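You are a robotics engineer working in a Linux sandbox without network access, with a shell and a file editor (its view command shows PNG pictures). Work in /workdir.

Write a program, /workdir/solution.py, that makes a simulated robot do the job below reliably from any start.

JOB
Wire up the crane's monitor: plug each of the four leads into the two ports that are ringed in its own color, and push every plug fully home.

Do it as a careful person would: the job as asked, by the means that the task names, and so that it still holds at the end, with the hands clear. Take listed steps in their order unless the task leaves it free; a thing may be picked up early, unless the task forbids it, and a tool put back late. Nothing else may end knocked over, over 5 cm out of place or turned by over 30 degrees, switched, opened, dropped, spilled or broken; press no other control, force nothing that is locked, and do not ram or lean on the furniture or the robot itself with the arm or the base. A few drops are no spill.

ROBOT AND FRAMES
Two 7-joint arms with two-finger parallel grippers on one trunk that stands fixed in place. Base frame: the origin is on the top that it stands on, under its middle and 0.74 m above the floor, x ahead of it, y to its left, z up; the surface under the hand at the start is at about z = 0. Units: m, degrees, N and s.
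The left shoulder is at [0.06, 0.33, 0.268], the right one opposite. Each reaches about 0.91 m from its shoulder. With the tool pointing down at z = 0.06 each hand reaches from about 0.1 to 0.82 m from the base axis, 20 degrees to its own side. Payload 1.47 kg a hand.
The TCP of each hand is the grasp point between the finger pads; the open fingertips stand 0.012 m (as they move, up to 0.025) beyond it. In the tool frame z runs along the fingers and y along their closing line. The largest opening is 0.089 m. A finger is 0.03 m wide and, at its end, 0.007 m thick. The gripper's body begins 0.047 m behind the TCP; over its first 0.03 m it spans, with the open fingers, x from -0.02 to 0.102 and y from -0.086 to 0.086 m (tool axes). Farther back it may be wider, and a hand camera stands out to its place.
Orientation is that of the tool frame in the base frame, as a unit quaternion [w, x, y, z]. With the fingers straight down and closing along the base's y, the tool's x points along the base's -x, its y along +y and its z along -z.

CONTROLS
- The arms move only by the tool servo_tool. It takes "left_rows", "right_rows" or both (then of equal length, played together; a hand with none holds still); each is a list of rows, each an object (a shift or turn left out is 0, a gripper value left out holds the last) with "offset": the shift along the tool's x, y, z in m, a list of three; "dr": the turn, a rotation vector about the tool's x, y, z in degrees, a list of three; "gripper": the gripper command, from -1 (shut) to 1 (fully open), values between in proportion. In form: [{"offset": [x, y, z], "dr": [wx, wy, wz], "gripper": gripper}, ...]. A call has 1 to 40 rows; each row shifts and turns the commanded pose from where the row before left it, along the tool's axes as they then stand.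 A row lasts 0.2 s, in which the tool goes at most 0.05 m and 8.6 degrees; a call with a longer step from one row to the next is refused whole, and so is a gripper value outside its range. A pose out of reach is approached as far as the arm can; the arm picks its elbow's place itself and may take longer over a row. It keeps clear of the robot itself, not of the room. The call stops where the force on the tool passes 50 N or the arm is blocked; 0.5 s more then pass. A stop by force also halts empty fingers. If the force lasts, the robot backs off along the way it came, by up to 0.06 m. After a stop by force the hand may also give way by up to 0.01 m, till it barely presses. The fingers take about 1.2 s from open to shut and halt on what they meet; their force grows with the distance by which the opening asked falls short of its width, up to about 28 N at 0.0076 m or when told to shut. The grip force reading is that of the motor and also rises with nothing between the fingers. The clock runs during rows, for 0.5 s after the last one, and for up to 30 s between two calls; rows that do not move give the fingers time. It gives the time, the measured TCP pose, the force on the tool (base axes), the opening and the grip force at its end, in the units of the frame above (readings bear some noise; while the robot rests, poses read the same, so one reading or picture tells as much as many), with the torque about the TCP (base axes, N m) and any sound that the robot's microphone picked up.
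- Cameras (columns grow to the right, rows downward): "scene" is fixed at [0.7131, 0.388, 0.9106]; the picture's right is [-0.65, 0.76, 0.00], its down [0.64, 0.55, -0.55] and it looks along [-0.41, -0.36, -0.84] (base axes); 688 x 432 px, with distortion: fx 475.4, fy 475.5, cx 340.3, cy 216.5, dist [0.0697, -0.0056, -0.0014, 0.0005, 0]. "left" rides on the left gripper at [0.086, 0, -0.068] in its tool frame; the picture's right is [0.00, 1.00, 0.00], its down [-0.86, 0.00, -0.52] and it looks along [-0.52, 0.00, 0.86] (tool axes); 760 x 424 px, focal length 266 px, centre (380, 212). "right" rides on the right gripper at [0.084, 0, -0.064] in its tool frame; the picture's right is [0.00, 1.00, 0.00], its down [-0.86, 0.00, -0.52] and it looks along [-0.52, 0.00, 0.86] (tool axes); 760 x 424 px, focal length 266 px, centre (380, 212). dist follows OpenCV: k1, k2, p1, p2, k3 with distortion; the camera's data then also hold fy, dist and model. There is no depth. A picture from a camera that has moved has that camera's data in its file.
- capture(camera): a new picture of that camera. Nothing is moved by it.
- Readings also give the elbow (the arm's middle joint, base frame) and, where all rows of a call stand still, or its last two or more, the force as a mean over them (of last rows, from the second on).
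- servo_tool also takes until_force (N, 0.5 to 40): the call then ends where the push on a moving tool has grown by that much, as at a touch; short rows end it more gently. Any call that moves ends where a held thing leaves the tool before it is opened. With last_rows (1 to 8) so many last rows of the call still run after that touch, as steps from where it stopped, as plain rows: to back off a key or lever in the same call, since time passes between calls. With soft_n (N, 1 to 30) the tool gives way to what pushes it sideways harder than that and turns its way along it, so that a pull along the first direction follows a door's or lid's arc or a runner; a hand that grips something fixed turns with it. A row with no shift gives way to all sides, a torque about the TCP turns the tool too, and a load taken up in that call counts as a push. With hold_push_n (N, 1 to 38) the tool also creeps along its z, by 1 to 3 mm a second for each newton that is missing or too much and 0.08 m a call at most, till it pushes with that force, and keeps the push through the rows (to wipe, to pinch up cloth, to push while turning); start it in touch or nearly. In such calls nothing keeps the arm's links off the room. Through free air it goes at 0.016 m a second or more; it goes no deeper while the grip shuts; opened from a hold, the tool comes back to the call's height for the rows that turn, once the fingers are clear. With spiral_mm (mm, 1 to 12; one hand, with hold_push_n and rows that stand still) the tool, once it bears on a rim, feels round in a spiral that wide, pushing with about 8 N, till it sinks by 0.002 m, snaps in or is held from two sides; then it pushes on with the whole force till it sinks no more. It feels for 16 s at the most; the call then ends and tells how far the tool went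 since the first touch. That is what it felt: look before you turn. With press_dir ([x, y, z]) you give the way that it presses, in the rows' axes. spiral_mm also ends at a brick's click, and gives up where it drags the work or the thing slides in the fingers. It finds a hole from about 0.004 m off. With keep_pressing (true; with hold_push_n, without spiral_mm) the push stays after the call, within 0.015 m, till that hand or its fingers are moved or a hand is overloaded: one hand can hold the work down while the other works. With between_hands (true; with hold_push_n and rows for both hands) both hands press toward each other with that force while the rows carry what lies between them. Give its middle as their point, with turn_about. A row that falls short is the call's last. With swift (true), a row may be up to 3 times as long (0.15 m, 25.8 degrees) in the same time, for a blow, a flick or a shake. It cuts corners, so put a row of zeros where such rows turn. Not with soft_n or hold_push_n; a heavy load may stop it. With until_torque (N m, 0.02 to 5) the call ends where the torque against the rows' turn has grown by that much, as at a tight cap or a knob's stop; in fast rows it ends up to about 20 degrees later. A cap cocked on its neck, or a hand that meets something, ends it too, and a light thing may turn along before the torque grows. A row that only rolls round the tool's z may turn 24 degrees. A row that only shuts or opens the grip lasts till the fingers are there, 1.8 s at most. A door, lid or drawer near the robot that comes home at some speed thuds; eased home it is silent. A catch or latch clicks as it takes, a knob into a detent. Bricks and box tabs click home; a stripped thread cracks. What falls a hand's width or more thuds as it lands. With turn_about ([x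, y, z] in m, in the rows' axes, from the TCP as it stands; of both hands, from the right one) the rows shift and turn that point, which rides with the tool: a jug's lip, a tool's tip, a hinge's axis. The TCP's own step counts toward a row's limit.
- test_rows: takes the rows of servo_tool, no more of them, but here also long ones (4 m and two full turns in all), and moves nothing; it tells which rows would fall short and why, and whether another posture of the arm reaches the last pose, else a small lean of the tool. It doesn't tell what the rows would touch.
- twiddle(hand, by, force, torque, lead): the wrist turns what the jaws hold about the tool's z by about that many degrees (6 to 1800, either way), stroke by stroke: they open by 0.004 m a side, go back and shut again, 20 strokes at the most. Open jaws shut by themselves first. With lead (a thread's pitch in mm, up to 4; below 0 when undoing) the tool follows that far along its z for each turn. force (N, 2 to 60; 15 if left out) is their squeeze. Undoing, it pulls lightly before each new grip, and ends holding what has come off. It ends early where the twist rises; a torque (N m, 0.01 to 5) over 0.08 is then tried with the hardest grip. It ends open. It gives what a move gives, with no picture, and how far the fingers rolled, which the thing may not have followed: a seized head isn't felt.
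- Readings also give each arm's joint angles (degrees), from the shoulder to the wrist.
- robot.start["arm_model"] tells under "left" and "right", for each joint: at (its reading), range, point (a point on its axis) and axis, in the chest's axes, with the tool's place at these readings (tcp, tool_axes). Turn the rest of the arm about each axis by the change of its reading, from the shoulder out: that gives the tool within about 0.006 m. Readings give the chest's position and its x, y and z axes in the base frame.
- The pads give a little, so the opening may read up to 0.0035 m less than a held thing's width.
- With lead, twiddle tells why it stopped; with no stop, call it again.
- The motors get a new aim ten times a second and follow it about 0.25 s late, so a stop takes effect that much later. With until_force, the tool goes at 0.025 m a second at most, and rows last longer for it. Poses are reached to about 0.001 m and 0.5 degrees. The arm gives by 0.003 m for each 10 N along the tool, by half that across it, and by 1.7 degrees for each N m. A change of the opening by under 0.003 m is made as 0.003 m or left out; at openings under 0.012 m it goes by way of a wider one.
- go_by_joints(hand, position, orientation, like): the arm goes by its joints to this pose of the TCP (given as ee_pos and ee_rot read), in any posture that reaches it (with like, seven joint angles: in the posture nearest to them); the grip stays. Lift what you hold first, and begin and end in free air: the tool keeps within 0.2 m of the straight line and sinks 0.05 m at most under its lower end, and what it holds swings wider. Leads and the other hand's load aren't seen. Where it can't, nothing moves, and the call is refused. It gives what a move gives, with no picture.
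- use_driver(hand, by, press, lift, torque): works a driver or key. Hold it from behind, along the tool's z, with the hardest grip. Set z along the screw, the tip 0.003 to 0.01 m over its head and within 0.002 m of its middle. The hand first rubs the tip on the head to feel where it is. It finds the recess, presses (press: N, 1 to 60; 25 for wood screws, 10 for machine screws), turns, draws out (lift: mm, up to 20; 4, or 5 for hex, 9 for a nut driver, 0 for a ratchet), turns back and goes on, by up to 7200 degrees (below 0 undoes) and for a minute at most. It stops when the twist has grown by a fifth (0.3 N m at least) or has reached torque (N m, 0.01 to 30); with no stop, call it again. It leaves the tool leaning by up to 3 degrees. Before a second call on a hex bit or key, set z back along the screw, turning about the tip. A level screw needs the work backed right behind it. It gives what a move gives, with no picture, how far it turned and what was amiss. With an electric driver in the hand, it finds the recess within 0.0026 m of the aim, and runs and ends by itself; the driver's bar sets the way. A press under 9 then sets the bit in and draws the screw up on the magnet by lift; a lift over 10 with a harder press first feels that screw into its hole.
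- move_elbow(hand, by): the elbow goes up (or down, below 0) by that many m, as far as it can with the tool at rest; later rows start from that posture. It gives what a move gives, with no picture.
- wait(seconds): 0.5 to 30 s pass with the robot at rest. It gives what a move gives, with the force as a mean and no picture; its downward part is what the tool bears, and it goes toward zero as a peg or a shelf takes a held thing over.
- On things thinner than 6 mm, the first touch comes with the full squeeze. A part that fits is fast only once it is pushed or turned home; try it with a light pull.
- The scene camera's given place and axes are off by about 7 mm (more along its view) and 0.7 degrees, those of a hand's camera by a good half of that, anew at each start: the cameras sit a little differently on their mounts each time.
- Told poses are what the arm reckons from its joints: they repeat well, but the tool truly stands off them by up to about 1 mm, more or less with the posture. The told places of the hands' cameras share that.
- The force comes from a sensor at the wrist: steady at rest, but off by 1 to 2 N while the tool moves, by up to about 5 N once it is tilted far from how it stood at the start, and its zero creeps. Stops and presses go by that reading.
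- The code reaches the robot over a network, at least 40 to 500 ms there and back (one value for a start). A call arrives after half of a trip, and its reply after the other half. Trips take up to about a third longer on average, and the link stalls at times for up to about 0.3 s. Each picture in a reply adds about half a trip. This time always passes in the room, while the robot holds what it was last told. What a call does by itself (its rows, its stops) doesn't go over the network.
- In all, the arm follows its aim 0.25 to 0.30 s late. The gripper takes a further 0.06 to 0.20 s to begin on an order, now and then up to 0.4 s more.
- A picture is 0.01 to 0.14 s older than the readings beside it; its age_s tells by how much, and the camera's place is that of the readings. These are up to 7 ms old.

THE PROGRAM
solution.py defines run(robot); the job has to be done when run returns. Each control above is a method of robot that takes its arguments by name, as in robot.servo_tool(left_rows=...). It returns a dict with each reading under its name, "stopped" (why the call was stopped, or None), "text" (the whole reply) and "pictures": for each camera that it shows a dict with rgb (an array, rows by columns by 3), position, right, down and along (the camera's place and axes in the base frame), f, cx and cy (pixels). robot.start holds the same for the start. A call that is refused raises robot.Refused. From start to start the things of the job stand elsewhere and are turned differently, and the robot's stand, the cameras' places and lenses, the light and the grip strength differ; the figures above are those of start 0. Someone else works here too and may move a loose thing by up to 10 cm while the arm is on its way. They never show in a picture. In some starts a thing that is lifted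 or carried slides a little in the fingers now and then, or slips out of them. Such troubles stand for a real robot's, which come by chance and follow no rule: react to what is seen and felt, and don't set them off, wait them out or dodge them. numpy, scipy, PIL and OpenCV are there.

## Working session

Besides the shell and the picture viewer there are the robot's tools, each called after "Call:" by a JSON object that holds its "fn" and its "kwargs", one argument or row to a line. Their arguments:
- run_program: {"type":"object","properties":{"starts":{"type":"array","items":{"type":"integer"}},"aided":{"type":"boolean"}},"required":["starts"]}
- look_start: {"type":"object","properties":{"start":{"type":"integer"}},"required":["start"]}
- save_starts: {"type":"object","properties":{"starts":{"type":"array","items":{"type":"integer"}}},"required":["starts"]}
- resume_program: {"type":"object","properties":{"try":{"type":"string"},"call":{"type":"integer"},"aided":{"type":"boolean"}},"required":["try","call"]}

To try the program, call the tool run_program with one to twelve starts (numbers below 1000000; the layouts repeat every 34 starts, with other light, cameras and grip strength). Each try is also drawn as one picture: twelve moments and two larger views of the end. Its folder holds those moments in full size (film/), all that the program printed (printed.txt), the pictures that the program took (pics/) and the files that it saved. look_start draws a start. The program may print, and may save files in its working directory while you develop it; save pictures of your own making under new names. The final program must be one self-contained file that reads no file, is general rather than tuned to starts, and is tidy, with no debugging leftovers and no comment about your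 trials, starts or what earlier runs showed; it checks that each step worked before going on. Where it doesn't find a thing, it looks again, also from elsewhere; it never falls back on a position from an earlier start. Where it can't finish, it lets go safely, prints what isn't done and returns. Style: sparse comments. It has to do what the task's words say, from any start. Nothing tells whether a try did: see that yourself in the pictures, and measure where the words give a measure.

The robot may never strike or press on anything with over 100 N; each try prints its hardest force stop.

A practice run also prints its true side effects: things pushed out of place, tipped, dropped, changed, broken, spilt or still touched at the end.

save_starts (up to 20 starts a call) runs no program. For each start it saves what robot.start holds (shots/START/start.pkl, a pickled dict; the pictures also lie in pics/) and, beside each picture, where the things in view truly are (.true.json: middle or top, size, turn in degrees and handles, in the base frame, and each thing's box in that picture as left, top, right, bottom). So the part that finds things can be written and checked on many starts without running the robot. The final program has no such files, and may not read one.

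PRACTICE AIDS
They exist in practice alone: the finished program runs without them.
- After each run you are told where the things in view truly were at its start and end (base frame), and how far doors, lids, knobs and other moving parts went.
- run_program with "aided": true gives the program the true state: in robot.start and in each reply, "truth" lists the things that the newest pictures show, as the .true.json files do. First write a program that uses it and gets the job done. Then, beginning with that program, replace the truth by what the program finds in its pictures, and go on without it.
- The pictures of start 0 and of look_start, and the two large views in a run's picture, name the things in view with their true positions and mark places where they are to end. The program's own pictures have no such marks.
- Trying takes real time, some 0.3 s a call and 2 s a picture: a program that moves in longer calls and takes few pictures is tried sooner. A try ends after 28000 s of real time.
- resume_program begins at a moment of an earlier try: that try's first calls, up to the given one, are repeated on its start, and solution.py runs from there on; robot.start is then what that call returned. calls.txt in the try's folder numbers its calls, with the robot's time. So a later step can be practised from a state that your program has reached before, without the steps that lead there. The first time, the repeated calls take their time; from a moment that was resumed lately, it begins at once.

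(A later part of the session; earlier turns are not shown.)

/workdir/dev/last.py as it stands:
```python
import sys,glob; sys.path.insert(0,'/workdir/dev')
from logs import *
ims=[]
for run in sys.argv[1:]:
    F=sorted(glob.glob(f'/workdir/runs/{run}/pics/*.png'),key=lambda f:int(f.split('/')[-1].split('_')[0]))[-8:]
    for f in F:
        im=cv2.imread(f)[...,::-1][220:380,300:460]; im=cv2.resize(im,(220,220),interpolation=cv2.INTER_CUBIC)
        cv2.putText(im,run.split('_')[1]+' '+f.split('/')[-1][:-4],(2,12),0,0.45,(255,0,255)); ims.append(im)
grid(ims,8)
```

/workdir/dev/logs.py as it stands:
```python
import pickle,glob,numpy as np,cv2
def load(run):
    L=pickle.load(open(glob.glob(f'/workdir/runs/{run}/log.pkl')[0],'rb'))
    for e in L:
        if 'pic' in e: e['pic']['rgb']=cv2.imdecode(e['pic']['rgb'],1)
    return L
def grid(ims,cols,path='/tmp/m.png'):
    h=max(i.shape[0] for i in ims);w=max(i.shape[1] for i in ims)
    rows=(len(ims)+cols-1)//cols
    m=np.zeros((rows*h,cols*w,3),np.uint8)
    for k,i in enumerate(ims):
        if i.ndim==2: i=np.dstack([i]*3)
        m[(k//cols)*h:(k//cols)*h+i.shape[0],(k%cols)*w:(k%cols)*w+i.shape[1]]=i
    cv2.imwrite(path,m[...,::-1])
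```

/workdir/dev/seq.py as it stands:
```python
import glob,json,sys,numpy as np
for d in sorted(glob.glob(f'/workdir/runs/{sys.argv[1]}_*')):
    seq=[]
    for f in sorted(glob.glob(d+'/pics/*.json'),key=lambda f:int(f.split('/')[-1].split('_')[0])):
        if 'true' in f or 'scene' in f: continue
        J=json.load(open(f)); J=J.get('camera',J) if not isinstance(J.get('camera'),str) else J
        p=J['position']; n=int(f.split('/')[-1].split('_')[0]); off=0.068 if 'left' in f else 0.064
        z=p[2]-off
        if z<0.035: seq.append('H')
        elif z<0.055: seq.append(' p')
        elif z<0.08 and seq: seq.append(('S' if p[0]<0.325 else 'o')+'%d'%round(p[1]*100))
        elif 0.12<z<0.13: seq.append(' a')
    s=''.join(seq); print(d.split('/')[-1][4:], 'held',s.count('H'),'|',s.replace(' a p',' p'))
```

Call:
{"fn": "run_program", "kwargs": {
  "starts": [774664,847765,721573,389981,339372,772033,666566,393615,228195,307383,192314,681558],
  "aided": false
}}

```text
start 774664: the program ran to its end; ended at 849 s after 529 calls; force stops 0; side effects: none; picture: runs/040_start774664/film.png
truly, at the start (base frame, m): yellow lead middle [0.274, 0.385, 0.003]; yellow plug middle [0.388, 0.374, 0.006], turned -116.0 degrees; yellow plug middle [0.352, 0.302, 0.006], turned -117.0 degrees; red lead middle [0.244, 0.087, 0.002]; red plug middle [0.294, 0.247, 0.006], turned -60.0 degrees; red plug middle [0.407, 0.047, 0.006], turned -60.0 degrees; blue lead middle [0.234, -0.071, 0.003]; blue plug middle [0.35, -0.047, 0.006], turned -100.0 degrees; blue plug middle [0.334, -0.135, 0.006], turned -100.0 degrees; green lead middle [0.261, -0.256, 0.003]; green plug middle [0.369, -0.213, 0.006], turned -88.0 degrees; green plug middle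 [0.371, -0.293, 0.006], turned -88.0 degrees
truly, at the end (base frame, m): yellow lead middle [0.332, 0.223, 0.021]; yellow plug middle [0.435, 0.28, 0.045], turned -90.0 degrees; yellow plug middle [0.435, 0.165, 0.045], turned -90.0 degrees; red lead middle [0.343, 0.168, 0.027]; red plug middle [0.435, 0.35, 0.045], turned -90.0 degrees; red plug middle [0.435, -0.015, 0.045], turned -90.0 degrees; blue lead middle [0.333, 0.015, 0.023]; blue plug middle [0.435, 0.105, 0.045], turned -90.0 degrees; blue plug middle [0.435, -0.075, 0.045], turned -90.0 degrees; green lead middle [0.334, -0.207, 0.023]; green plug middle [0.437, -0.135, 0.045], turned -90.0 degrees; green plug middle [0.437, -0.275, 0.045], turned -89.0 degrees

start 847765: the program ran to its end; ended at 768 s after 459 calls; force stops 0; side effects: none; picture: runs/040_start847765/film.png
truly, at the start (base frame, m): yellow lead middle [0.265, 0.383, 0.003]; yellow plug middle [0.375, 0.354, 0.006], turned -125.0 degrees; yellow plug middle [0.329, 0.289, 0.006], turned -125.0 degrees; red lead middle [0.236, 0.145, 0.002]; red plug middle [0.39, 0.212, 0.006], turned -110.0 degrees; red plug middle [0.312, -0.005, 0.006], turned -110.0 degrees; blue lead middle [0.263, -0.071, 0.003]; blue plug middle [0.38, -0.093, 0.006], turned -123.0 degrees; blue plug middle [0.332, -0.169, 0.006], turned -123.0 degrees; green lead middle [0.263, -0.309, 0.003]; green plug middle [0.352, -0.235, 0.006], turned -71.0 degrees; green plug middle [0.379, -0.311, 0.006], turned -71.0 degrees
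truly, at the end (base frame, m): yellow lead middle [0.332, 0.221, 0.023]; yellow plug middle [0.435, 0.28, 0.045], turned -90.0 degrees; yellow plug middle [0.435, 0.165, 0.045], turned -90.0 degrees; red lead middle [0.344, 0.167, 0.022]; red plug middle [0.435, 0.35, 0.045], turned -90.0 degrees; red plug middle [0.435, -0.015, 0.045], turned -90.0 degrees; blue lead middle [0.333, 0.015, 0.022]; blue plug middle [0.435, 0.105, 0.045], turned -90.0 degrees; blue plug middle [0.434, -0.075, 0.045], turned -90.0 degrees; green lead middle [0.334, -0.205, 0.023]; green plug middle [0.437, -0.135, 0.045], turned -90.0 degrees; green plug middle [0.437, -0.275, 0.045], turned -90.0 degrees

start 721573: the program ran to its end; ended at 837 s after 511 calls; force stops 0; side effects: none; picture: runs/040_start721573/film.png
truly, at the start (base frame, m): yellow lead middle [0.228, 0.338, 0.003]; yellow plug middle [0.336, 0.372, 0.006], turned -93.0 degrees; yellow plug middle [0.332, 0.292, 0.006], turned -93.0 degrees; red lead middle [0.277, 0.112, 0.002]; red plug middle [0.373, 0.249, 0.006], turned -78.0 degrees; red plug middle [0.419, 0.023, 0.006], turned -78.0 degrees; blue lead middle [0.232, -0.15, 0.003]; blue plug middle [0.31, -0.06, 0.006], turned -63.0 degrees; blue plug middle [0.35, -0.141, 0.006], turned -63.0 degrees; green lead middle [0.264, -0.266, 0.003]; green plug middle [0.379, -0.255, 0.006], turned -105.0 degrees; green plug middle [0.359, -0.333, 0.006], turned -105.0 degrees
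truly, at the end (base frame, m): yellow lead middle [0.333, 0.217, 0.023]; yellow plug middle [0.435, 0.28, 0.045], turned -91.0 degrees; yellow plug middle [0.435, 0.165, 0.045], turned -90.0 degrees; red lead middle [0.346, 0.167, 0.017]; red plug middle [0.435, 0.35, 0.045], turned -90.0 degrees; red plug middle [0.435, -0.015, 0.045], turned -90.0 degrees; blue lead middle [0.333, 0.015, 0.022]; blue plug middle [0.435, 0.105, 0.045], turned -90.0 degrees; blue plug middle [0.434, -0.075, 0.045], turned -90.0 degrees; green lead middle [0.334, -0.204, 0.023]; green plug middle [0.437, -0.135, 0.045], turned -90.0 degrees; green plug middle [0.437, -0.275, 0.045], turned -90.0 degrees

start 389981: the program ran to its end; ended at 946 s after 518 calls; force stops 0; side effects: none; picture: runs/040_start389981/film.png
truly, at the start (base frame, m): yellow lead middle [0.306, 0.497, 0.003]; yellow plug middle [0.415, 0.53, 0.006], turned -94.0 degrees; yellow plug middle [0.41, 0.451, 0.006], turned -94.0 degrees; red lead middle [0.28, 0.159, 0.002]; red plug middle [0.403, 0.273, 0.006], turned -91.0 degrees; red plug middle [0.401, 0.043, 0.006], turned -91.0 degrees; blue lead middle [0.251, -0.031, 0.003]; blue plug middle [0.367, -0.006, 0.006], turned -100.0 degrees; blue plug middle [0.352, -0.094, 0.006], turned -100.0 degrees; green lead middle [0.315, -0.221, 0.003]; green plug middle [0.414, -0.16, 0.006], turned -78.0 degrees; green plug middle [0.43, -0.239, 0.006], turned -78.0 degrees
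truly, at the end (base frame, m): yellow lead middle [0.332, 0.322, 0.023]; yellow plug middle [0.435, 0.38, 0.045], turned -91.0 degrees; yellow plug middle [0.435, 0.265, 0.045], turned -90.0 degrees; red lead middle [0.346, 0.266, 0.017]; red plug middle [0.435, 0.45, 0.045], turned -90.0 degrees; red plug middle [0.435, 0.085, 0.045], turned -90.0 degrees; blue lead middle [0.333, 0.115, 0.022]; blue plug middle [0.435, 0.205, 0.045], turned -90.0 degrees; blue plug middle [0.435, 0.025, 0.045], turned -90.0 degrees; green lead middle [0.334, -0.104, 0.023]; green plug middle [0.437, -0.035, 0.045], turned -90.0 degrees; green plug middle [0.437, -0.175, 0.045], turned -90.0 degrees

start 339372: the program ran to its end; ended at 940 s after 566 calls; force stops 0; side effects: none; picture: runs/040_start339372/film.png
truly, at the start (base frame, m): yellow lead middle [0.219, 0.391, 0.003]; yellow plug middle [0.332, 0.405, 0.006], turned -104.0 degrees; yellow plug middle [0.313, 0.327, 0.006], turned -104.0 degrees; red lead middle [0.25, 0.16, 0.002]; red plug middle [0.384, 0.26, 0.006], turned -96.0 degrees; red plug middle [0.358, 0.032, 0.006], turned -96.0 degrees; blue lead middle [0.241, -0.116, 0.003]; blue plug middle [0.339, -0.048, 0.006], turned -78.0 degrees; blue plug middle [0.359, -0.136, 0.006], turned -78.0 degrees; green lead middle [0.307, -0.295, 0.003]; green plug middle [0.396, -0.22, 0.006], turned -70.0 degrees; green plug middle [0.423, -0.296, 0.006], turned -70.0 degrees
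truly, at the end (base frame, m): yellow lead middle [0.332, 0.272, 0.022]; yellow plug middle [0.435, 0.33, 0.044], turned -91.0 degrees; yellow plug middle [0.435, 0.215, 0.045], turned -90.0 degrees; red lead middle [0.344, 0.217, 0.022]; red plug middle [0.435, 0.4, 0.045], turned -90.0 degrees; red plug middle [0.435, 0.035, 0.045], turned -90.0 degrees; blue lead middle [0.333, 0.065, 0.022]; blue plug middle [0.435, 0.155, 0.045], turned -90.0 degrees; blue plug middle [0.434, -0.025, 0.045], turned -90.0 degrees; green lead middle [0.334, -0.155, 0.023]; green plug middle [0.437, -0.085, 0.045], turned -90.0 degrees; green plug middle [0.437, -0.225, 0.045], turned -90.0 degrees

start 772033: the program ran to its end; ended at 852 s after 534 calls; force stops 0; side effects: none; picture: runs/040_start772033/film.png
truly, at the start (base frame, m): yellow lead middle [0.312, 0.317, 0.003]; yellow plug middle [0.388, 0.402, 0.006], turned -62.0 degrees; yellow plug middle [0.425, 0.331, 0.006], turned -62.0 degrees; red lead middle [0.193, 0.01, 0.002]; red plug middle [0.282, 0.151, 0.006], turned -76.0 degrees; red plug middle [0.339, -0.072, 0.006], turned -76.0 degrees; blue lead middle [0.298, 0.059, 0.003]; blue plug middle [0.412, 0.094, 0.006], turned -95.0 degrees; blue plug middle [0.404, 0.004, 0.006], turned -95.0 degrees; green lead middle [0.216, -0.189, 0.003]; green plug middle [0.327, -0.157, 0.006], turned -94.0 degrees; green plug middle [0.321, -0.236, 0.006], turned -94.0 degrees
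truly, at the end (base frame, m): yellow lead middle [0.332, 0.273, 0.023]; yellow plug middle [0.435, 0.33, 0.045], turned -90.0 degrees; yellow plug middle [0.435, 0.215, 0.045], turned -90.0 degrees; red lead middle [0.34, 0.218, 0.029]; red plug middle [0.435, 0.4, 0.045], turned -90.0 degrees; red plug middle [0.435, 0.035, 0.046], turned -91.0 degrees; blue lead middle [0.334, 0.066, 0.02]; blue plug middle [0.435, 0.155, 0.045], turned -90.0 degrees; blue plug middle [0.434, -0.025, 0.044], turned -90.0 degrees; green lead middle [0.334, -0.156, 0.023]; green plug middle [0.437, -0.085, 0.045], turned -90.0 degrees; green plug middle [0.437, -0.225, 0.045], turned -89.0 degrees

start 666566: the program ran to its end; ended at 863 s after 485 calls; force stops 0; side effects: none; picture: runs/040_start666566/film.png
truly, at the start (base frame, m): yellow lead middle [0.302, 0.206, 0.003]; yellow plug middle [0.395, 0.272, 0.006], turned -75.0 degrees; yellow plug middle [0.416, 0.194, 0.006], turned -75.0 degrees; red lead middle [0.135, 0.036, 0.003]; red plug middle [0.264, 0.142, 0.006], turned -94.0 degrees; red plug middle [0.248, -0.087, 0.006], turned -93.0 degrees; blue lead middle [0.25, -0.111, 0.004]; blue plug middle [0.325, -0.06, 0.006], turned -68.0 degrees; blue plug middle [0.36, -0.144, 0.006], turned -68.0 degrees; green lead middle [0.211, -0.199, 0.003]; green plug middle [0.326, -0.214, 0.006], turned -117.0 degrees; green plug middle [0.289, -0.285, 0.006], turned -117.0 degrees
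truly, at the end (base frame, m): yellow lead middle [0.332, 0.223, 0.023]; yellow plug middle [0.435, 0.28, 0.045], turned -90.0 degrees; yellow plug middle [0.435, 0.165, 0.045], turned -90.0 degrees; red lead middle [0.341, 0.168, 0.028]; red plug middle [0.435, 0.35, 0.044], turned -90.0 degrees; red plug middle [0.435, -0.015, 0.045], turned -90.0 degrees; blue lead middle [0.35, 0.037, 0.02]; blue plug middle [0.435, 0.105, 0.045], turned -90.0 degrees; blue plug middle [0.434, -0.075, 0.045], turned -90.0 degrees; green lead middle [0.334, -0.205, 0.023]; green plug middle [0.437, -0.135, 0.045], turned -90.0 degrees; green plug middle [0.437, -0.275, 0.045], turned -90.0 degrees

start 393615: the program ran to its end; ended at 951 s after 479 calls; force stops 0; side effects: none; picture: runs/040_start393615/film.png
truly, at the start (base frame, m): yellow lead middle [0.29, 0.416, 0.003]; yellow plug middle [0.404, 0.418, 0.006], turned -109.0 degrees; yellow plug middle [0.378, 0.342, 0.006], turned -109.0 degrees; red lead middle [0.261, 0.146, 0.002]; red plug middle [0.389, 0.254, 0.006], turned -93.0 degrees; red plug middle [0.376, 0.024, 0.006], turned -93.0 degrees; blue lead middle [0.279, -0.107, 0.003]; blue plug middle [0.377, -0.039, 0.006], turned -77.0 degrees; blue plug middle [0.397, -0.127, 0.006], turned -77.0 degrees; green lead middle [0.312, -0.274, 0.003]; green plug middle [0.426, -0.293, 0.006], turned -120.0 degrees; green plug middle [0.387, -0.363, 0.006], turned -120.0 degrees
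truly, at the end (base frame, m): yellow lead middle [0.332, 0.217, 0.023]; yellow plug middle [0.435, 0.28, 0.045], turned -91.0 degrees; yellow plug middle [0.435, 0.165, 0.045], turned -90.0 degrees; red lead middle [0.346, 0.167, 0.017]; red plug middle [0.435, 0.35, 0.045], turned -90.0 degrees; red plug middle [0.435, -0.015, 0.045], turned -90.0 degrees; blue lead middle [0.333, 0.015, 0.022]; blue plug middle [0.435, 0.105, 0.045], turned -90.0 degrees; blue plug middle [0.434, -0.075, 0.045], turned -90.0 degrees; green lead middle [0.334, -0.204, 0.023]; green plug middle [0.437, -0.135, 0.045], turned -90.0 degrees; green plug middle [0.437, -0.275, 0.045], turned -90.0 degrees

start 228195: the program ran to its end; ended at 894 s after 516 calls; force stops 0; side effects: none; picture: runs/040_start228195/film.png
truly, at the start (base frame, m): yellow lead middle [0.219, 0.368, 0.003]; yellow plug middle [0.332, 0.383, 0.006], turned -103.0 degrees; yellow plug middle [0.314, 0.305, 0.006], turned -103.0 degrees; red lead middle [0.244, 0.133, 0.002]; red plug middle [0.399, 0.197, 0.006], turned -111.0 degrees; red plug middle [0.316, -0.018, 0.006], turned -111.0 degrees; blue lead middle [0.235, -0.151, 0.003]; blue plug middle [0.335, -0.087, 0.006], turned -79.0 degrees; blue plug middle [0.352, -0.175, 0.006], turned -79.0 degrees; green lead middle [0.253, -0.314, 0.003]; green plug middle [0.342, -0.239, 0.006], turned -70.0 degrees; green plug middle [0.369, -0.315, 0.006], turned -70.0 degrees
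truly, at the end (base frame, m): yellow lead middle [0.334, 0.215, 0.023]; yellow plug middle [0.435, 0.28, 0.045], turned -91.0 degrees; yellow plug middle [0.434, 0.165, 0.046], turned -90.0 degrees; red lead middle [0.344, 0.165, 0.022]; red plug middle [0.435, 0.35, 0.045], turned -90.0 degrees; red plug middle [0.435, -0.015, 0.045], turned -90.0 degrees; blue lead middle [0.333, 0.015, 0.022]; blue plug middle [0.435, 0.105, 0.045], turned -90.0 degrees; blue plug middle [0.434, -0.075, 0.045], turned -90.0 degrees; green lead middle [0.334, -0.205, 0.023]; green plug middle [0.437, -0.135, 0.045], turned -90.0 degrees; green plug middle [0.437, -0.275, 0.045], turned -90.0 degrees

start 307383: the program ran to its end; ended at 856 s after 476 calls; force stops 0; side effects: none; picture: runs/040_start307383/film.png
truly, at the start (base frame, m): yellow lead middle [0.246, 0.376, 0.003]; yellow plug middle [0.36, 0.372, 0.006], turned -113.0 degrees; yellow plug middle [0.33, 0.298, 0.006], turned -113.0 degrees; red lead middle [0.289, -0.004, 0.002]; red plug middle [0.415, 0.101, 0.006], turned -95.0 degrees; red plug middle [0.405, -0.128, 0.006], turned -94.0 degrees; blue lead middle [0.256, -0.055, 0.003]; blue plug middle [0.38, -0.084, 0.006], turned -120.0 degrees; blue plug middle [0.315, -0.146, 0.006], turned -118.0 degrees; green lead middle [0.28, -0.372, 0.003]; green plug middle [0.361, -0.289, 0.006], turned -64.0 degrees; green plug middle [0.396, -0.361, 0.006], turned -64.0 degrees
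truly, at the end (base frame, m): yellow lead middle [0.332, 0.225, 0.02]; yellow plug middle [0.434, 0.28, 0.044], turned -92.0 degrees; yellow plug middle [0.435, 0.165, 0.045], turned -90.0 degrees; red lead middle [0.343, 0.173, 0.022]; red plug middle [0.435, 0.35, 0.045], turned -91.0 degrees; red plug middle [0.435, -0.015, 0.045], turned -90.0 degrees; blue lead middle [0.349, 0.02, 0.028]; blue plug middle [0.434, 0.105, 0.045], turned -90.0 degrees; blue plug middle [0.434, -0.075, 0.045], turned -90.0 degrees; green lead middle [0.334, -0.204, 0.023]; green plug middle [0.437, -0.135, 0.045], turned -90.0 degrees; green plug middle [0.437, -0.275, 0.045], turned -90.0 degrees

start 192314: the program ran to its end; ended at 879 s after 505 calls; force stops 0; side effects: none; picture: runs/040_start192314/film.png
truly, at the start (base frame, m): yellow lead middle [0.275, 0.298, 0.003]; yellow plug middle [0.359, 0.375, 0.006], turned -68.0 degrees; yellow plug middle [0.389, 0.301, 0.006], turned -68.0 degrees; red lead middle [0.194, 0.054, 0.003]; red plug middle [0.253, 0.21, 0.006], turned -63.0 degrees; red plug middle [0.354, 0.005, 0.006], turned -64.0 degrees; blue lead middle [0.295, -0.09, 0.004]; blue plug middle [0.408, -0.074, 0.006], turned -105.0 degrees; blue plug middle [0.396, -0.154, 0.006], turned -100.0 degrees; green lead middle [0.241, -0.189, 0.003]; green plug middle [0.353, -0.22, 0.006], turned -126.0 degrees; green plug middle [0.306, -0.285, 0.006], turned -126.0 degrees
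truly, at the end (base frame, m): yellow lead middle [0.332, 0.222, 0.022]; yellow plug middle [0.435, 0.28, 0.045], turned -91.0 degrees; yellow plug middle [0.435, 0.165, 0.045], turned -90.0 degrees; red lead middle [0.343, 0.167, 0.029]; red plug middle [0.435, 0.35, 0.045], turned -90.0 degrees; red plug middle [0.435, -0.015, 0.045], turned -90.0 degrees; blue lead middle [0.333, 0.015, 0.022]; blue plug middle [0.435, 0.105, 0.045], turned -90.0 degrees; blue plug middle [0.434, -0.075, 0.045], turned -90.0 degrees; green lead middle [0.333, -0.204, 0.023]; green plug middle [0.437, -0.135, 0.045], turned -90.0 degrees; green plug middle [0.437, -0.275, 0.044], turned -89.0 degrees

start 681558: the program ran to its end; ended at 929 s after 536 calls; force stops 0; side effects: none; picture: runs/040_start681558/film.png
truly, at the start (base frame, m): yellow lead middle [0.216, 0.396, 0.003]; yellow plug middle [0.328, 0.376, 0.006], turned -121.0 degrees; yellow plug middle [0.288, 0.307, 0.006], turned -121.0 degrees; red lead middle [0.254, 0.132, 0.002]; red plug middle [0.368, 0.254, 0.006], turned -86.0 degrees; red plug middle [0.382, 0.025, 0.006], turned -86.0 degrees; blue lead middle [0.256, -0.086, 0.003]; blue plug middle [0.374, -0.098, 0.006], turned -118.0 degrees; blue plug middle [0.332, -0.177, 0.006], turned -118.0 degrees; green lead middle [0.315, -0.343, 0.003]; green plug middle [0.419, -0.293, 0.006], turned -85.0 degrees; green plug middle [0.427, -0.373, 0.006], turned -85.0 degrees
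truly, at the end (base frame, m): yellow lead middle [0.333, 0.214, 0.023]; yellow plug middle [0.435, 0.28, 0.045], turned -90.0 degrees; yellow plug middle [0.435, 0.165, 0.045], turned -90.0 degrees; red lead middle [0.346, 0.166, 0.017]; red plug middle [0.435, 0.35, 0.045], turned -90.0 degrees; red plug middle [0.435, -0.015, 0.045], turned -90.0 degrees; blue lead middle [0.333, 0.015, 0.022]; blue plug middle [0.435, 0.105, 0.045], turned -90.0 degrees; blue plug middle [0.434, -0.075, 0.045], turned -90.0 degrees; green lead middle [0.333, -0.205, 0.022]; green plug middle [0.437, -0.135, 0.045], turned -90.0 degrees; green plug middle [0.437, -0.275, 0.045], turned -90.0 degrees
```

```bash
cd /workdir; cat runs/040_*/printed.txt; python3 dev/seq.py 040; python3 dev/last.py 040_start339372 040_start772033 040_start228195 040_start307383 040_start192314
```

```text
start192314 held 9 |  pHS11 pHS-8o-8 pHS10o11 pHS16o16 pHS-14o-14 pHS-2o-2 pHS-28o-28 pHS28o28 a pHS35o35o-28o-14o-8o-2o11o17o28
start228195 held 8 |  pHS-1o-2 p pHS28o28 pHS35o35 pHS11o11 pHS-8o-8 pHS-13o-13 pHS-27o-27 a pHS16o17o-27o-13o-7o-1o11o28o35
start307383 held 8 |  pHS-2o-2 pHS16o16 pHS28o28 pHS35o35 pHS11o11 pHS-8o-8 pHS-14o-14 pHS-28o-28o-14o-8o-2o11o16o28o35
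start339372 held 10 |  pHS3o3 pHS21o22 pHS16o16 pHS33o33 pHS40o40 pHS-2 pHS-8o-8 p pHS-2o-2 pHS-23 pHS-23o-22o-8o-2o3o16o22o33o40
start389981 held 8 |  pHS9o9 p pHS45o45 pHS21o21 pHS26o26 pHS2o3 pHS-4o-4 p pHS-18o-18 pHS38o38o-18o-4o2o8o20o26o45
start393615 held 8 |  pHS11o11 pHS-8o-8 pHS-2o-2 pHS-14o-14 pHS16o16 p pHS35o35 pHS-28o-28 pHS28o28o-28o-14o-8o-2o10o16o35
start666566 held 8 |  pHS28o28 pHS16o16 pHS10o10 pHS-8o-8 pHS-14o-14 pHS-28o-28 pHS35o35 p pHS-2o-2o-28o-14o-8o10o16o28o35
start681558 held 8 |  pHS-1o-1 pHS10o10 pHS17o16 p pHS35o35 pHS-7o-7 pHS-13o-13 pHS-28o-28 pHS28o28o-27o-13o-13o-7o-1o-1o10o16o35
start721573 held 8 |  pHS-2o-2 pHS16o17 p pHS35o35 pHS10o11 pHS-8o-8 pHS-14o-14 pHS-27o-28 pHS28o28o-28o-14o-8o-2o11o16o35
start772033 held 10 |  pHS-2o-2 pH pHS33o33 pHS22o22 pHS-23o-22 pHS40o40 pHS16o16 pHS-8o-8 pH pHS4o3o-22o-8o-2o16o22o33o40
start774664 held 8 |  pHS-28o-28 pHS17o16 pHS11o10 pHS28o28 pHS-1o-1 pHS-7o-7 pHS-13o-13 a pHS35o35o-28o-13o-7o-1o11o17o28
start847765 held 8 |  pHS-2o-2 pHS11o10 pHS-8o-8 pHS17o16 pHS28o28 pHS35o35 pHS-14o-14 pHS-28o-28o-14o-8o-2o10o17o28o35
```

View /tmp/m.png

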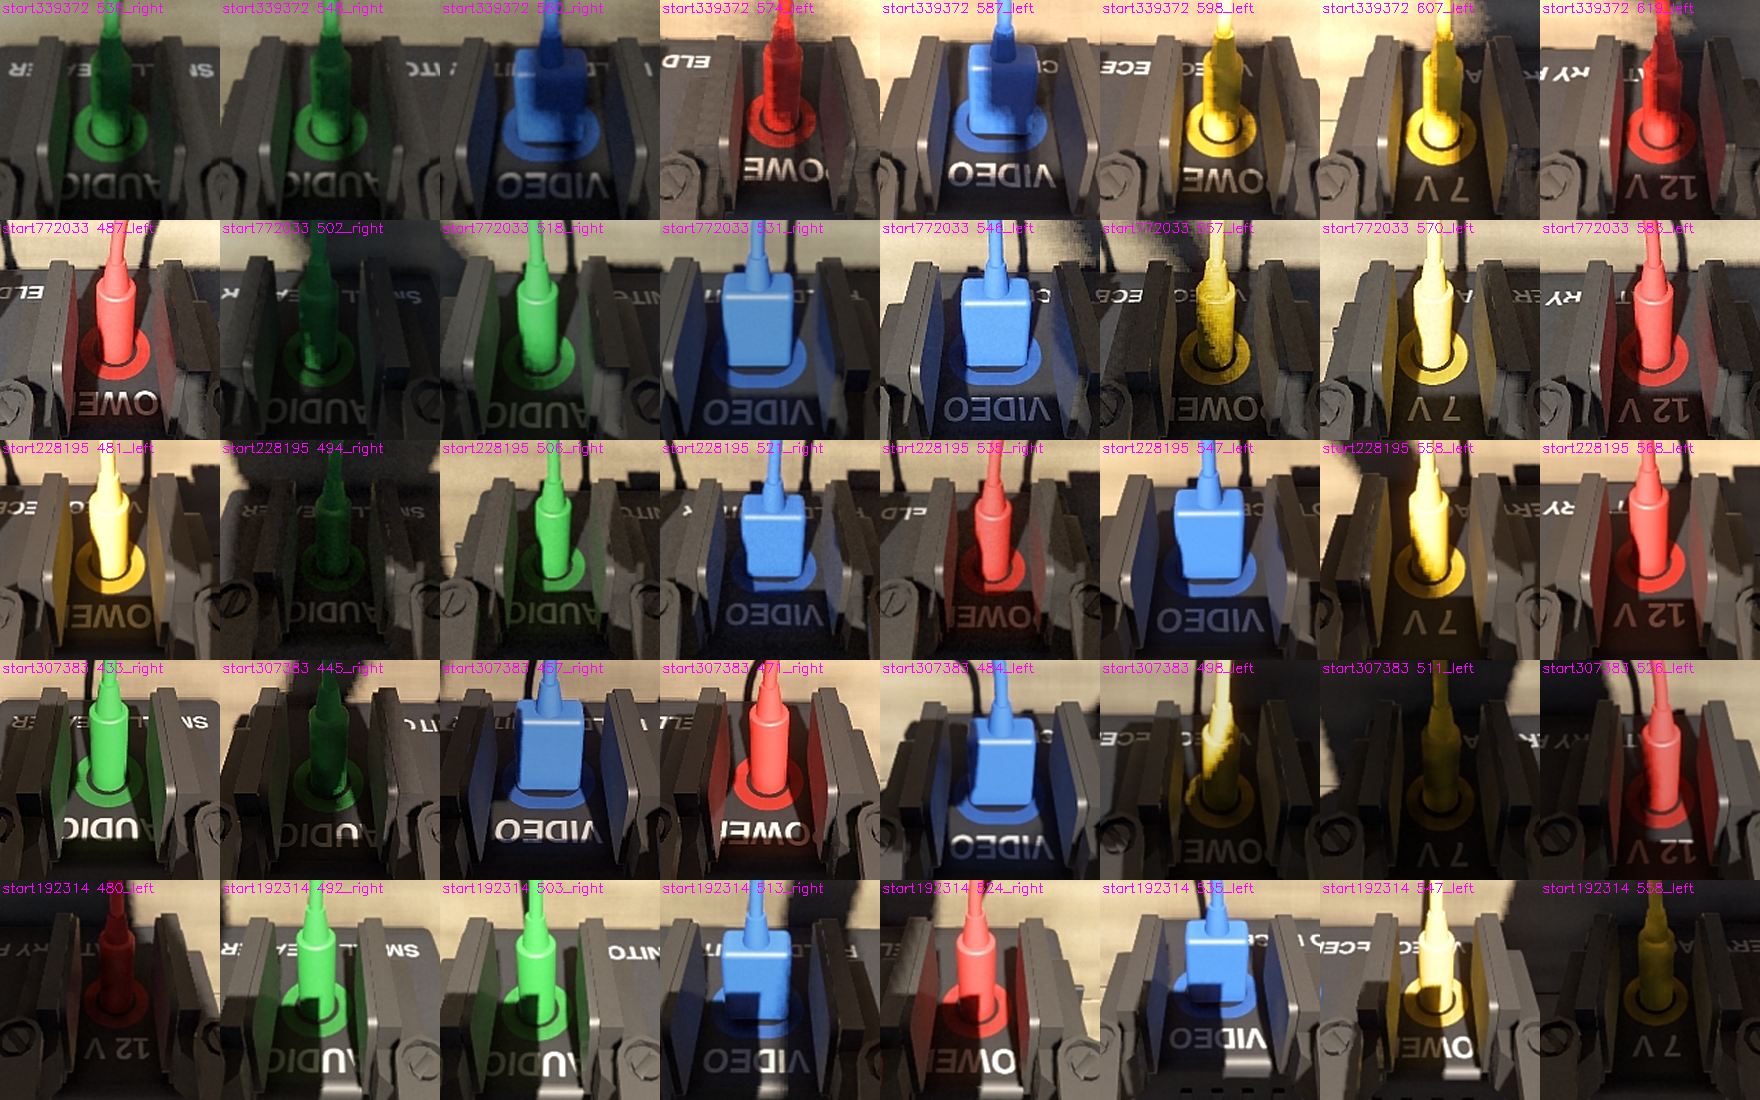

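Call:
{"fn": "run_program", "kwargs": {
  "starts": [352767,478995,633159,66035,821455,123996,494301,928736,131162,762258,950782,604336],
  "aided": false
}}

```text
start 352767: the program ran to its end; ended at 956 s after 535 calls; force stops 0; side effects: none; picture: runs/041_start352767/film.png
truly, at the start (base frame, m): yellow lead middle [0.218, 0.251, 0.003]; yellow plug middle [0.329, 0.278, 0.006], turned -97.0 degrees; yellow plug middle [0.319, 0.199, 0.006], turned -97.0 degrees; red lead middle [0.137, 0.01, 0.003]; red plug middle [0.272, 0.109, 0.006], turned -97.0 degrees; red plug middle [0.242, -0.122, 0.006], turned -97.0 degrees; blue lead middle [0.28, -0.148, 0.003]; blue plug middle [0.389, -0.099, 0.006], turned -88.0 degrees; blue plug middle [0.392, -0.189, 0.006], turned -88.0 degrees; green lead middle [0.324, -0.364, 0.003]; green plug middle [0.404, -0.281, 0.006], turned -64.0 degrees; green plug middle [0.439, -0.353, 0.006], turned -64.0 degrees
truly, at the end (base frame, m): yellow lead middle [0.332, 0.224, 0.023]; yellow plug middle [0.435, 0.28, 0.045], turned -91.0 degrees; yellow plug middle [0.435, 0.165, 0.045], turned -91.0 degrees; red lead middle [0.343, 0.165, 0.029]; red plug middle [0.435, 0.35, 0.044], turned -91.0 degrees; red plug middle [0.435, -0.015, 0.046], turned -90.0 degrees; blue lead middle [0.333, 0.014, 0.022]; blue plug middle [0.435, 0.105, 0.045], turned -90.0 degrees; blue plug middle [0.434, -0.075, 0.045], turned -90.0 degrees; green lead middle [0.334, -0.203, 0.023]; green plug middle [0.437, -0.135, 0.045], turned -90.0 degrees; green plug middle [0.437, -0.275, 0.045], turned -90.0 degrees

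start 478995: the program ran to its end; ended at 1127 s after 590 calls; force stops 0; side effects: none; picture: runs/041_start478995/film.png
truly, at the start (base frame, m): yellow lead middle [0.289, 0.291, 0.003]; yellow plug middle [0.385, 0.354, 0.006], turned -77.0 degrees; yellow plug middle [0.402, 0.275, 0.006], turned -78.0 degrees; red lead middle [0.293, 0.07, 0.005]; red plug middle [0.422, 0.147, 0.006], turned -97.0 degrees; red plug middle [0.395, -0.082, 0.006], turned -97.0 degrees; blue lead middle [0.246, -0.167, 0.004]; blue plug middle [0.306, -0.066, 0.006], turned -54.0 degrees; blue plug middle [0.362, -0.137, 0.006], turned -55.0 degrees; green lead middle [0.246, -0.216, 0.003]; green plug middle [0.359, -0.185, 0.007], turned -94.0 degrees; green plug middle [0.349, -0.265, 0.006], turned -96.0 degrees
truly, at the end (base frame, m): yellow lead middle [0.332, 0.222, 0.022]; yellow plug middle [0.435, 0.28, 0.045], turned -91.0 degrees; yellow plug middle [0.435, 0.165, 0.045], turned -91.0 degrees; red lead middle [0.342, 0.176, 0.027]; red plug middle [0.435, 0.35, 0.045], turned -91.0 degrees; red plug middle [0.435, -0.015, 0.045], turned -90.0 degrees; blue lead middle [0.333, 0.013, 0.026]; blue plug middle [0.435, 0.105, 0.045], turned -90.0 degrees; blue plug middle [0.434, -0.075, 0.045], turned -90.0 degrees; green lead middle [0.335, -0.196, 0.024]; green plug middle [0.437, -0.135, 0.045], turned -90.0 degrees; green plug middle [0.437, -0.275, 0.045], turned -90.0 degrees

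start 633159: the program ran to its end; ended at 807 s after 453 calls; force stops 0; side effects: none; picture: runs/041_start633159/film.png
truly, at the start (base frame, m): yellow lead middle [0.307, 0.201, 0.003]; yellow plug middle [0.4, 0.267, 0.006], turned -75.0 degrees; yellow plug middle [0.421, 0.19, 0.006], turned -75.0 degrees; red lead middle [0.254, 0.027, 0.002]; red plug middle [0.354, 0.149, 0.006], turned -79.0 degrees; red plug middle [0.397, -0.077, 0.006], turned -79.0 degrees; blue lead middle [0.254, -0.203, 0.003]; blue plug middle [0.32, -0.104, 0.006], turned -56.0 degrees; blue plug middle [0.37, -0.179, 0.006], turned -56.0 degrees; green lead middle [0.319, -0.36, 0.003]; green plug middle [0.419, -0.301, 0.006], turned -79.0 degrees; green plug middle [0.434, -0.379, 0.006], turned -79.0 degrees
truly, at the end (base frame, m): yellow lead middle [0.332, 0.225, 0.022]; yellow plug middle [0.435, 0.28, 0.045], turned -90.0 degrees; yellow plug middle [0.435, 0.165, 0.045], turned -90.0 degrees; red lead middle [0.343, 0.171, 0.027]; red plug middle [0.435, 0.35, 0.045], turned -90.0 degrees; red plug middle [0.435, -0.015, 0.045], turned -90.0 degrees; blue lead middle [0.333, 0.015, 0.023]; blue plug middle [0.435, 0.105, 0.045], turned -90.0 degrees; blue plug middle [0.434, -0.075, 0.045], turned -90.0 degrees; green lead middle [0.334, -0.205, 0.023]; green plug middle [0.437, -0.135, 0.045], turned -90.0 degrees; green plug middle [0.437, -0.275, 0.045], turned -90.0 degrees

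start 66035: the program ran to its end; ended at 953 s after 522 calls; force stops 0; side effects: none; picture: runs/041_start66035/film.png
truly, at the start (base frame, m): yellow lead middle [0.3, 0.196, 0.003]; yellow plug middle [0.387, 0.269, 0.006], turned -71.0 degrees; yellow plug middle [0.414, 0.193, 0.006], turned -71.0 degrees; red lead middle [0.259, 0.047, 0.003]; red plug middle [0.294, 0.205, 0.006], turned -54.0 degrees; red plug middle [0.43, 0.02, 0.006], turned -54.0 degrees; blue lead middle [0.249, -0.092, 0.003]; blue plug middle [0.362, -0.053, 0.006], turned -93.0 degrees; blue plug middle [0.357, -0.143, 0.006], turned -93.0 degrees; green lead middle [0.224, -0.325, 0.003]; green plug middle [0.312, -0.249, 0.006], turned -69.0 degrees; green plug middle [0.34, -0.324, 0.006], turned -69.0 degrees
truly, at the end (base frame, m): yellow lead middle [0.332, 0.223, 0.022]; yellow plug middle [0.435, 0.28, 0.045], turned -90.0 degrees; yellow plug middle [0.435, 0.165, 0.045], turned -90.0 degrees; red lead middle [0.341, 0.167, 0.027]; red plug middle [0.435, 0.35, 0.045], turned -90.0 degrees; red plug middle [0.435, -0.015, 0.045], turned -90.0 degrees; blue lead middle [0.333, 0.015, 0.023]; blue plug middle [0.435, 0.105, 0.045], turned -90.0 degrees; blue plug middle [0.434, -0.075, 0.045], turned -90.0 degrees; green lead middle [0.334, -0.205, 0.023]; green plug middle [0.437, -0.135, 0.045], turned -90.0 degrees; green plug middle [0.437, -0.275, 0.045], turned -90.0 degrees

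start 821455: the program ran to its end; ended at 1444 s after 697 calls; force stops 0; side effects: none; picture: runs/041_start821455/film.png
truly, at the start (base frame, m): yellow lead middle [0.198, 0.18, 0.004]; yellow plug middle [0.285, 0.258, 0.007], turned -68.0 degrees; yellow plug middle [0.31, 0.178, 0.006], turned -68.0 degrees; red lead middle [0.234, 0.138, 0.002]; red plug middle [0.391, 0.198, 0.006], turned -113.0 degrees; red plug middle [0.302, -0.015, 0.006], turned -111.0 degrees; blue lead middle [0.3, -0.128, 0.003]; blue plug middle [0.399, -0.063, 0.006], turned -79.0 degrees; blue plug middle [0.416, -0.151, 0.006], turned -79.0 degrees; green lead middle [0.216, -0.203, 0.003]; green plug middle [0.295, -0.119, 0.007], turned -62.0 degrees; green plug middle [0.332, -0.189, 0.006], turned -63.0 degrees
truly, at the end (base frame, m): yellow lead middle [0.332, 0.222, 0.023]; yellow plug middle [0.435, 0.28, 0.045], turned -90.0 degrees; yellow plug middle [0.435, 0.165, 0.045], turned -90.0 degrees; red lead middle [0.347, 0.165, 0.022]; red plug middle [0.435, 0.35, 0.045], turned -90.0 degrees; red plug middle [0.435, -0.015, 0.045], turned -90.0 degrees; blue lead middle [0.334, 0.015, 0.022]; blue plug middle [0.435, 0.105, 0.045], turned -90.0 degrees; blue plug middle [0.434, -0.075, 0.045], turned -90.0 degrees; green lead middle [0.334, -0.21, 0.024]; green plug middle [0.437, -0.135, 0.045], turned -90.0 degrees; green plug middle [0.437, -0.275, 0.045], turned -90.0 degrees

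start 123996: the program ran to its end; ended at 860 s after 479 calls; force stops 0; side effects: none; picture: runs/041_start123996/film.png
truly, at the start (base frame, m): yellow lead middle [0.302, 0.256, 0.003]; yellow plug middle [0.41, 0.293, 0.006], turned -92.0 degrees; yellow plug middle [0.408, 0.213, 0.006], turned -92.0 degrees; red lead middle [0.186, -0.026, 0.003]; red plug middle [0.339, 0.044, 0.006], turned -109.0 degrees; red plug middle [0.262, -0.175, 0.006], turned -107.0 degrees; blue lead middle [0.25, -0.176, 0.003]; blue plug middle [0.346, -0.107, 0.006], turned -77.0 degrees; blue plug middle [0.367, -0.195, 0.006], turned -77.0 degrees; green lead middle [0.3, -0.385, 0.003]; green plug middle [0.384, -0.305, 0.006], turned -66.0 degrees; green plug middle [0.416, -0.378, 0.006], turned -66.0 degrees
truly, at the end (base frame, m): yellow lead middle [0.332, 0.172, 0.022]; yellow plug middle [0.435, 0.23, 0.045], turned -90.0 degrees; yellow plug middle [0.435, 0.115, 0.045], turned -90.0 degrees; red lead middle [0.34, 0.117, 0.027]; red plug middle [0.435, 0.3, 0.044], turned -90.0 degrees; red plug middle [0.435, -0.065, 0.045], turned -90.0 degrees; blue lead middle [0.333, -0.035, 0.022]; blue plug middle [0.435, 0.055, 0.045], turned -90.0 degrees; blue plug middle [0.434, -0.125, 0.045], turned -90.0 degrees; green lead middle [0.333, -0.255, 0.022]; green plug middle [0.437, -0.185, 0.045], turned -90.0 degrees; green plug middle [0.437, -0.325, 0.044], turned -90.0 degrees

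start 494301: the program ran to its end; ended at 753 s after 450 calls; force stops 0; side effects: none; picture: runs/041_start494301/film.png
truly, at the start (base frame, m): yellow lead middle [0.265, 0.383, 0.003]; yellow plug middle [0.375, 0.354, 0.006], turned -125.0 degrees; yellow plug middle [0.329, 0.289, 0.006], turned -125.0 degrees; red lead middle [0.236, 0.145, 0.002]; red plug middle [0.389, 0.212, 0.006], turned -110.0 degrees; red plug middle [0.312, -0.005, 0.006], turned -110.0 degrees; blue lead middle [0.263, -0.071, 0.003]; blue plug middle [0.38, -0.093, 0.006], turned -123.0 degrees; blue plug middle [0.332, -0.169, 0.006], turned -123.0 degrees; green lead middle [0.263, -0.309, 0.003]; green plug middle [0.353, -0.235, 0.006], turned -71.0 degrees; green plug middle [0.379, -0.311, 0.006], turned -71.0 degrees
truly, at the end (base frame, m): yellow lead middle [0.332, 0.223, 0.023]; yellow plug middle [0.435, 0.28, 0.045], turned -91.0 degrees; yellow plug middle [0.435, 0.165, 0.045], turned -90.0 degrees; red lead middle [0.343, 0.167, 0.022]; red plug middle [0.435, 0.35, 0.045], turned -90.0 degrees; red plug middle [0.435, -0.015, 0.045], turned -90.0 degrees; blue lead middle [0.333, 0.015, 0.022]; blue plug middle [0.435, 0.105, 0.045], turned -90.0 degrees; blue plug middle [0.435, -0.075, 0.045], turned -90.0 degrees; green lead middle [0.334, -0.204, 0.023]; green plug middle [0.437, -0.135, 0.045], turned -90.0 degrees; green plug middle [0.437, -0.275, 0.045], turned -90.0 degrees

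start 928736: the program ran to its end; ended at 1000 s after 506 calls; force stops 0; side effects: none; picture: runs/041_start928736/film.png
truly, at the start (base frame, m): yellow lead middle [0.282, 0.471, 0.003]; yellow plug middle [0.384, 0.521, 0.006], turned -85.0 degrees; yellow plug middle [0.392, 0.441, 0.006], turned -85.0 degrees; red lead middle [0.258, 0.121, 0.002]; red plug middle [0.323, 0.275, 0.006], turned -66.0 degrees; red plug middle [0.416, 0.065, 0.006], turned -66.0 degrees; blue lead middle [0.301, -0.08, 0.003]; blue plug middle [0.394, -0.007, 0.006], turned -74.0 degrees; blue plug middle [0.419, -0.093, 0.006], turned -74.0 degrees; green lead middle [0.25, -0.178, 0.003]; green plug middle [0.361, -0.143, 0.006], turned -92.0 degrees; green plug middle [0.357, -0.223, 0.006], turned -93.0 degrees
truly, at the end (base frame, m): yellow lead middle [0.332, 0.323, 0.023]; yellow plug middle [0.435, 0.38, 0.045], turned -90.0 degrees; yellow plug middle [0.435, 0.265, 0.045], turned -90.0 degrees; red lead middle [0.344, 0.266, 0.022]; red plug middle [0.435, 0.45, 0.045], turned -90.0 degrees; red plug middle [0.435, 0.085, 0.045], turned -90.0 degrees; blue lead middle [0.333, 0.115, 0.022]; blue plug middle [0.435, 0.205, 0.045], turned -90.0 degrees; blue plug middle [0.435, 0.025, 0.045], turned -90.0 degrees; green lead middle [0.334, -0.106, 0.023]; green plug middle [0.437, -0.035, 0.045], turned -90.0 degrees; green plug middle [0.437, -0.175, 0.045], turned -90.0 degrees

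start 131162: the program ran to its end; ended at 1196 s after 613 calls; force stops 0; side effects: none; picture: runs/041_start131162/film.png
truly, at the start (base frame, m): yellow lead middle [0.222, 0.303, 0.004]; yellow plug middle [0.326, 0.349, 0.006], turned -89.0 degrees; yellow plug middle [0.33, 0.249, 0.006], turned -99.0 degrees; red lead middle [0.271, 0.189, 0.002]; red plug middle [0.431, 0.238, 0.006], turned -116.0 degrees; red plug middle [0.33, 0.032, 0.006], turned -116.0 degrees; blue lead middle [0.237, -0.114, 0.003]; blue plug middle [0.351, -0.079, 0.006], turned -95.0 degrees; blue plug middle [0.342, -0.169, 0.006], turned -95.0 degrees; green lead middle [0.288, -0.231, 0.003]; green plug middle [0.403, -0.218, 0.006], turned -104.0 degrees; green plug middle [0.384, -0.296, 0.006], turned -104.0 degrees
truly, at the end (base frame, m): yellow lead middle [0.34, 0.223, 0.04]; yellow plug middle [0.435, 0.165, 0.045], turned -90.0 degrees; yellow plug middle [0.435, 0.28, 0.045], turned 87.0 degrees; red lead middle [0.343, 0.173, 0.017]; red plug middle [0.435, 0.35, 0.045], turned -90.0 degrees; red plug middle [0.435, -0.015, 0.045], turned -90.0 degrees; blue lead middle [0.333, 0.015, 0.022]; blue plug middle [0.435, 0.105, 0.045], turned -90.0 degrees; blue plug middle [0.434, -0.075, 0.045], turned -90.0 degrees; green lead middle [0.333, -0.206, 0.023]; green plug middle [0.437, -0.135, 0.045], turned -90.0 degrees; green plug middle [0.437, -0.275, 0.045], turned -90.0 degrees

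start 762258: the program ran to its end; ended at 1257 s after 598 calls; force stops 0; side effects: none; picture: runs/041_start762258/film.png
truly, at the start (base frame, m): yellow lead middle [0.297, 0.347, 0.003]; yellow plug middle [0.405, 0.382, 0.006], turned -92.0 degrees; yellow plug middle [0.402, 0.302, 0.006], turned -92.0 degrees; red lead middle [0.221, 0.12, 0.003]; red plug middle [0.376, 0.185, 0.006], turned -111.0 degrees; red plug middle [0.295, -0.031, 0.007], turned -111.0 degrees; blue lead middle [0.275, -0.058, 0.003]; blue plug middle [0.393, -0.069, 0.006], turned -117.0 degrees; blue plug middle [0.352, -0.149, 0.006], turned -117.0 degrees; green lead middle [0.284, -0.277, 0.003]; green plug middle [0.382, -0.214, 0.006], turned -77.0 degrees; green plug middle [0.399, -0.293, 0.006], turned -78.0 degrees
truly, at the end (base frame, m): yellow lead middle [0.35, 0.258, 0.027]; yellow plug middle [0.435, 0.28, 0.045], turned -91.0 degrees; yellow plug middle [0.435, 0.165, 0.045], turned -90.0 degrees; red lead middle [0.344, 0.167, 0.029]; red plug middle [0.435, 0.35, 0.046], turned -89.0 degrees; red plug middle [0.435, -0.015, 0.045], turned -90.0 degrees; blue lead middle [0.333, 0.015, 0.022]; blue plug middle [0.435, 0.105, 0.045], turned -90.0 degrees; blue plug middle [0.434, -0.075, 0.045], turned -90.0 degrees; green lead middle [0.334, -0.206, 0.023]; green plug middle [0.437, -0.135, 0.045], turned -90.0 degrees; green plug middle [0.437, -0.275, 0.045], turned -90.0 degrees

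start 950782: the program ran to its end; ended at 816 s after 495 calls; force stops 0; side effects: none; picture: runs/041_start950782/film.png
truly, at the start (base frame, m): yellow lead middle [0.195, 0.181, 0.003]; yellow plug middle [0.297, 0.231, 0.006], turned -84.0 degrees; yellow plug middle [0.305, 0.151, 0.006], turned -84.0 degrees; red lead middle [0.281, 0.098, 0.002]; red plug middle [0.409, 0.183, 0.006], turned -113.0 degrees; red plug middle [0.318, -0.029, 0.006], turned -113.0 degrees; blue lead middle [0.25, -0.159, 0.003]; blue plug middle [0.357, -0.107, 0.006], turned -86.0 degrees; blue plug middle [0.363, -0.197, 0.006], turned -86.0 degrees; green lead middle [0.303, -0.298, 0.003]; green plug middle [0.417, -0.274, 0.006], turned -98.0 degrees; green plug middle [0.406, -0.353, 0.006], turned -98.0 degrees
truly, at the end (base frame, m): yellow lead middle [0.332, 0.176, 0.023]; yellow plug middle [0.435, 0.23, 0.045], turned -91.0 degrees; yellow plug middle [0.435, 0.115, 0.045], turned -90.0 degrees; red lead middle [0.362, 0.124, 0.032]; red plug middle [0.435, 0.3, 0.045], turned -90.0 degrees; red plug middle [0.435, -0.065, 0.045], turned -90.0 degrees; blue lead middle [0.333, -0.035, 0.022]; blue plug middle [0.434, 0.055, 0.045], turned -90.0 degrees; blue plug middle [0.435, -0.125, 0.045], turned -90.0 degrees; green lead middle [0.333, -0.256, 0.023]; green plug middle [0.437, -0.185, 0.044], turned -90.0 degrees; green plug middle [0.437, -0.325, 0.045], turned -90.0 degrees

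start 604336: the program ran to its end; ended at 923 s after 515 calls; force stops 0; side effects: none; picture: runs/041_start604336/film.png
truly, at the start (base frame, m): yellow lead middle [0.257, 0.397, 0.003]; yellow plug middle [0.358, 0.45, 0.006], turned -83.0 degrees; yellow plug middle [0.368, 0.37, 0.006], turned -83.0 degrees; red lead middle [0.219, 0.173, 0.002]; red plug middle [0.288, 0.326, 0.006], turned -68.0 degrees; red plug middle [0.376, 0.113, 0.006], turned -68.0 degrees; blue lead middle [0.273, -0.001, 0.003]; blue plug middle [0.386, 0.036, 0.006], turned -94.0 degrees; blue plug middle [0.379, -0.053, 0.006], turned -94.0 degrees; green lead middle [0.238, -0.106, 0.003]; green plug middle [0.353, -0.124, 0.006], turned -119.0 degrees; green plug middle [0.313, -0.194, 0.006], turned -119.0 degrees
truly, at the end (base frame, m): yellow lead middle [0.334, 0.337, 0.022]; yellow plug middle [0.435, 0.38, 0.044], turned -91.0 degrees; yellow plug middle [0.435, 0.265, 0.045], turned -90.0 degrees; red lead middle [0.342, 0.262, 0.026]; red plug middle [0.435, 0.45, 0.045], turned -90.0 degrees; red plug middle [0.435, 0.085, 0.045], turned -90.0 degrees; blue lead middle [0.333, 0.115, 0.022]; blue plug middle [0.435, 0.205, 0.045], turned -90.0 degrees; blue plug middle [0.435, 0.025, 0.045], turned -90.0 degrees; green lead middle [0.334, -0.104, 0.023]; green plug middle [0.437, -0.035, 0.045], turned -90.0 degrees; green plug middle [0.437, -0.175, 0.045], turned -90.0 degrees
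```

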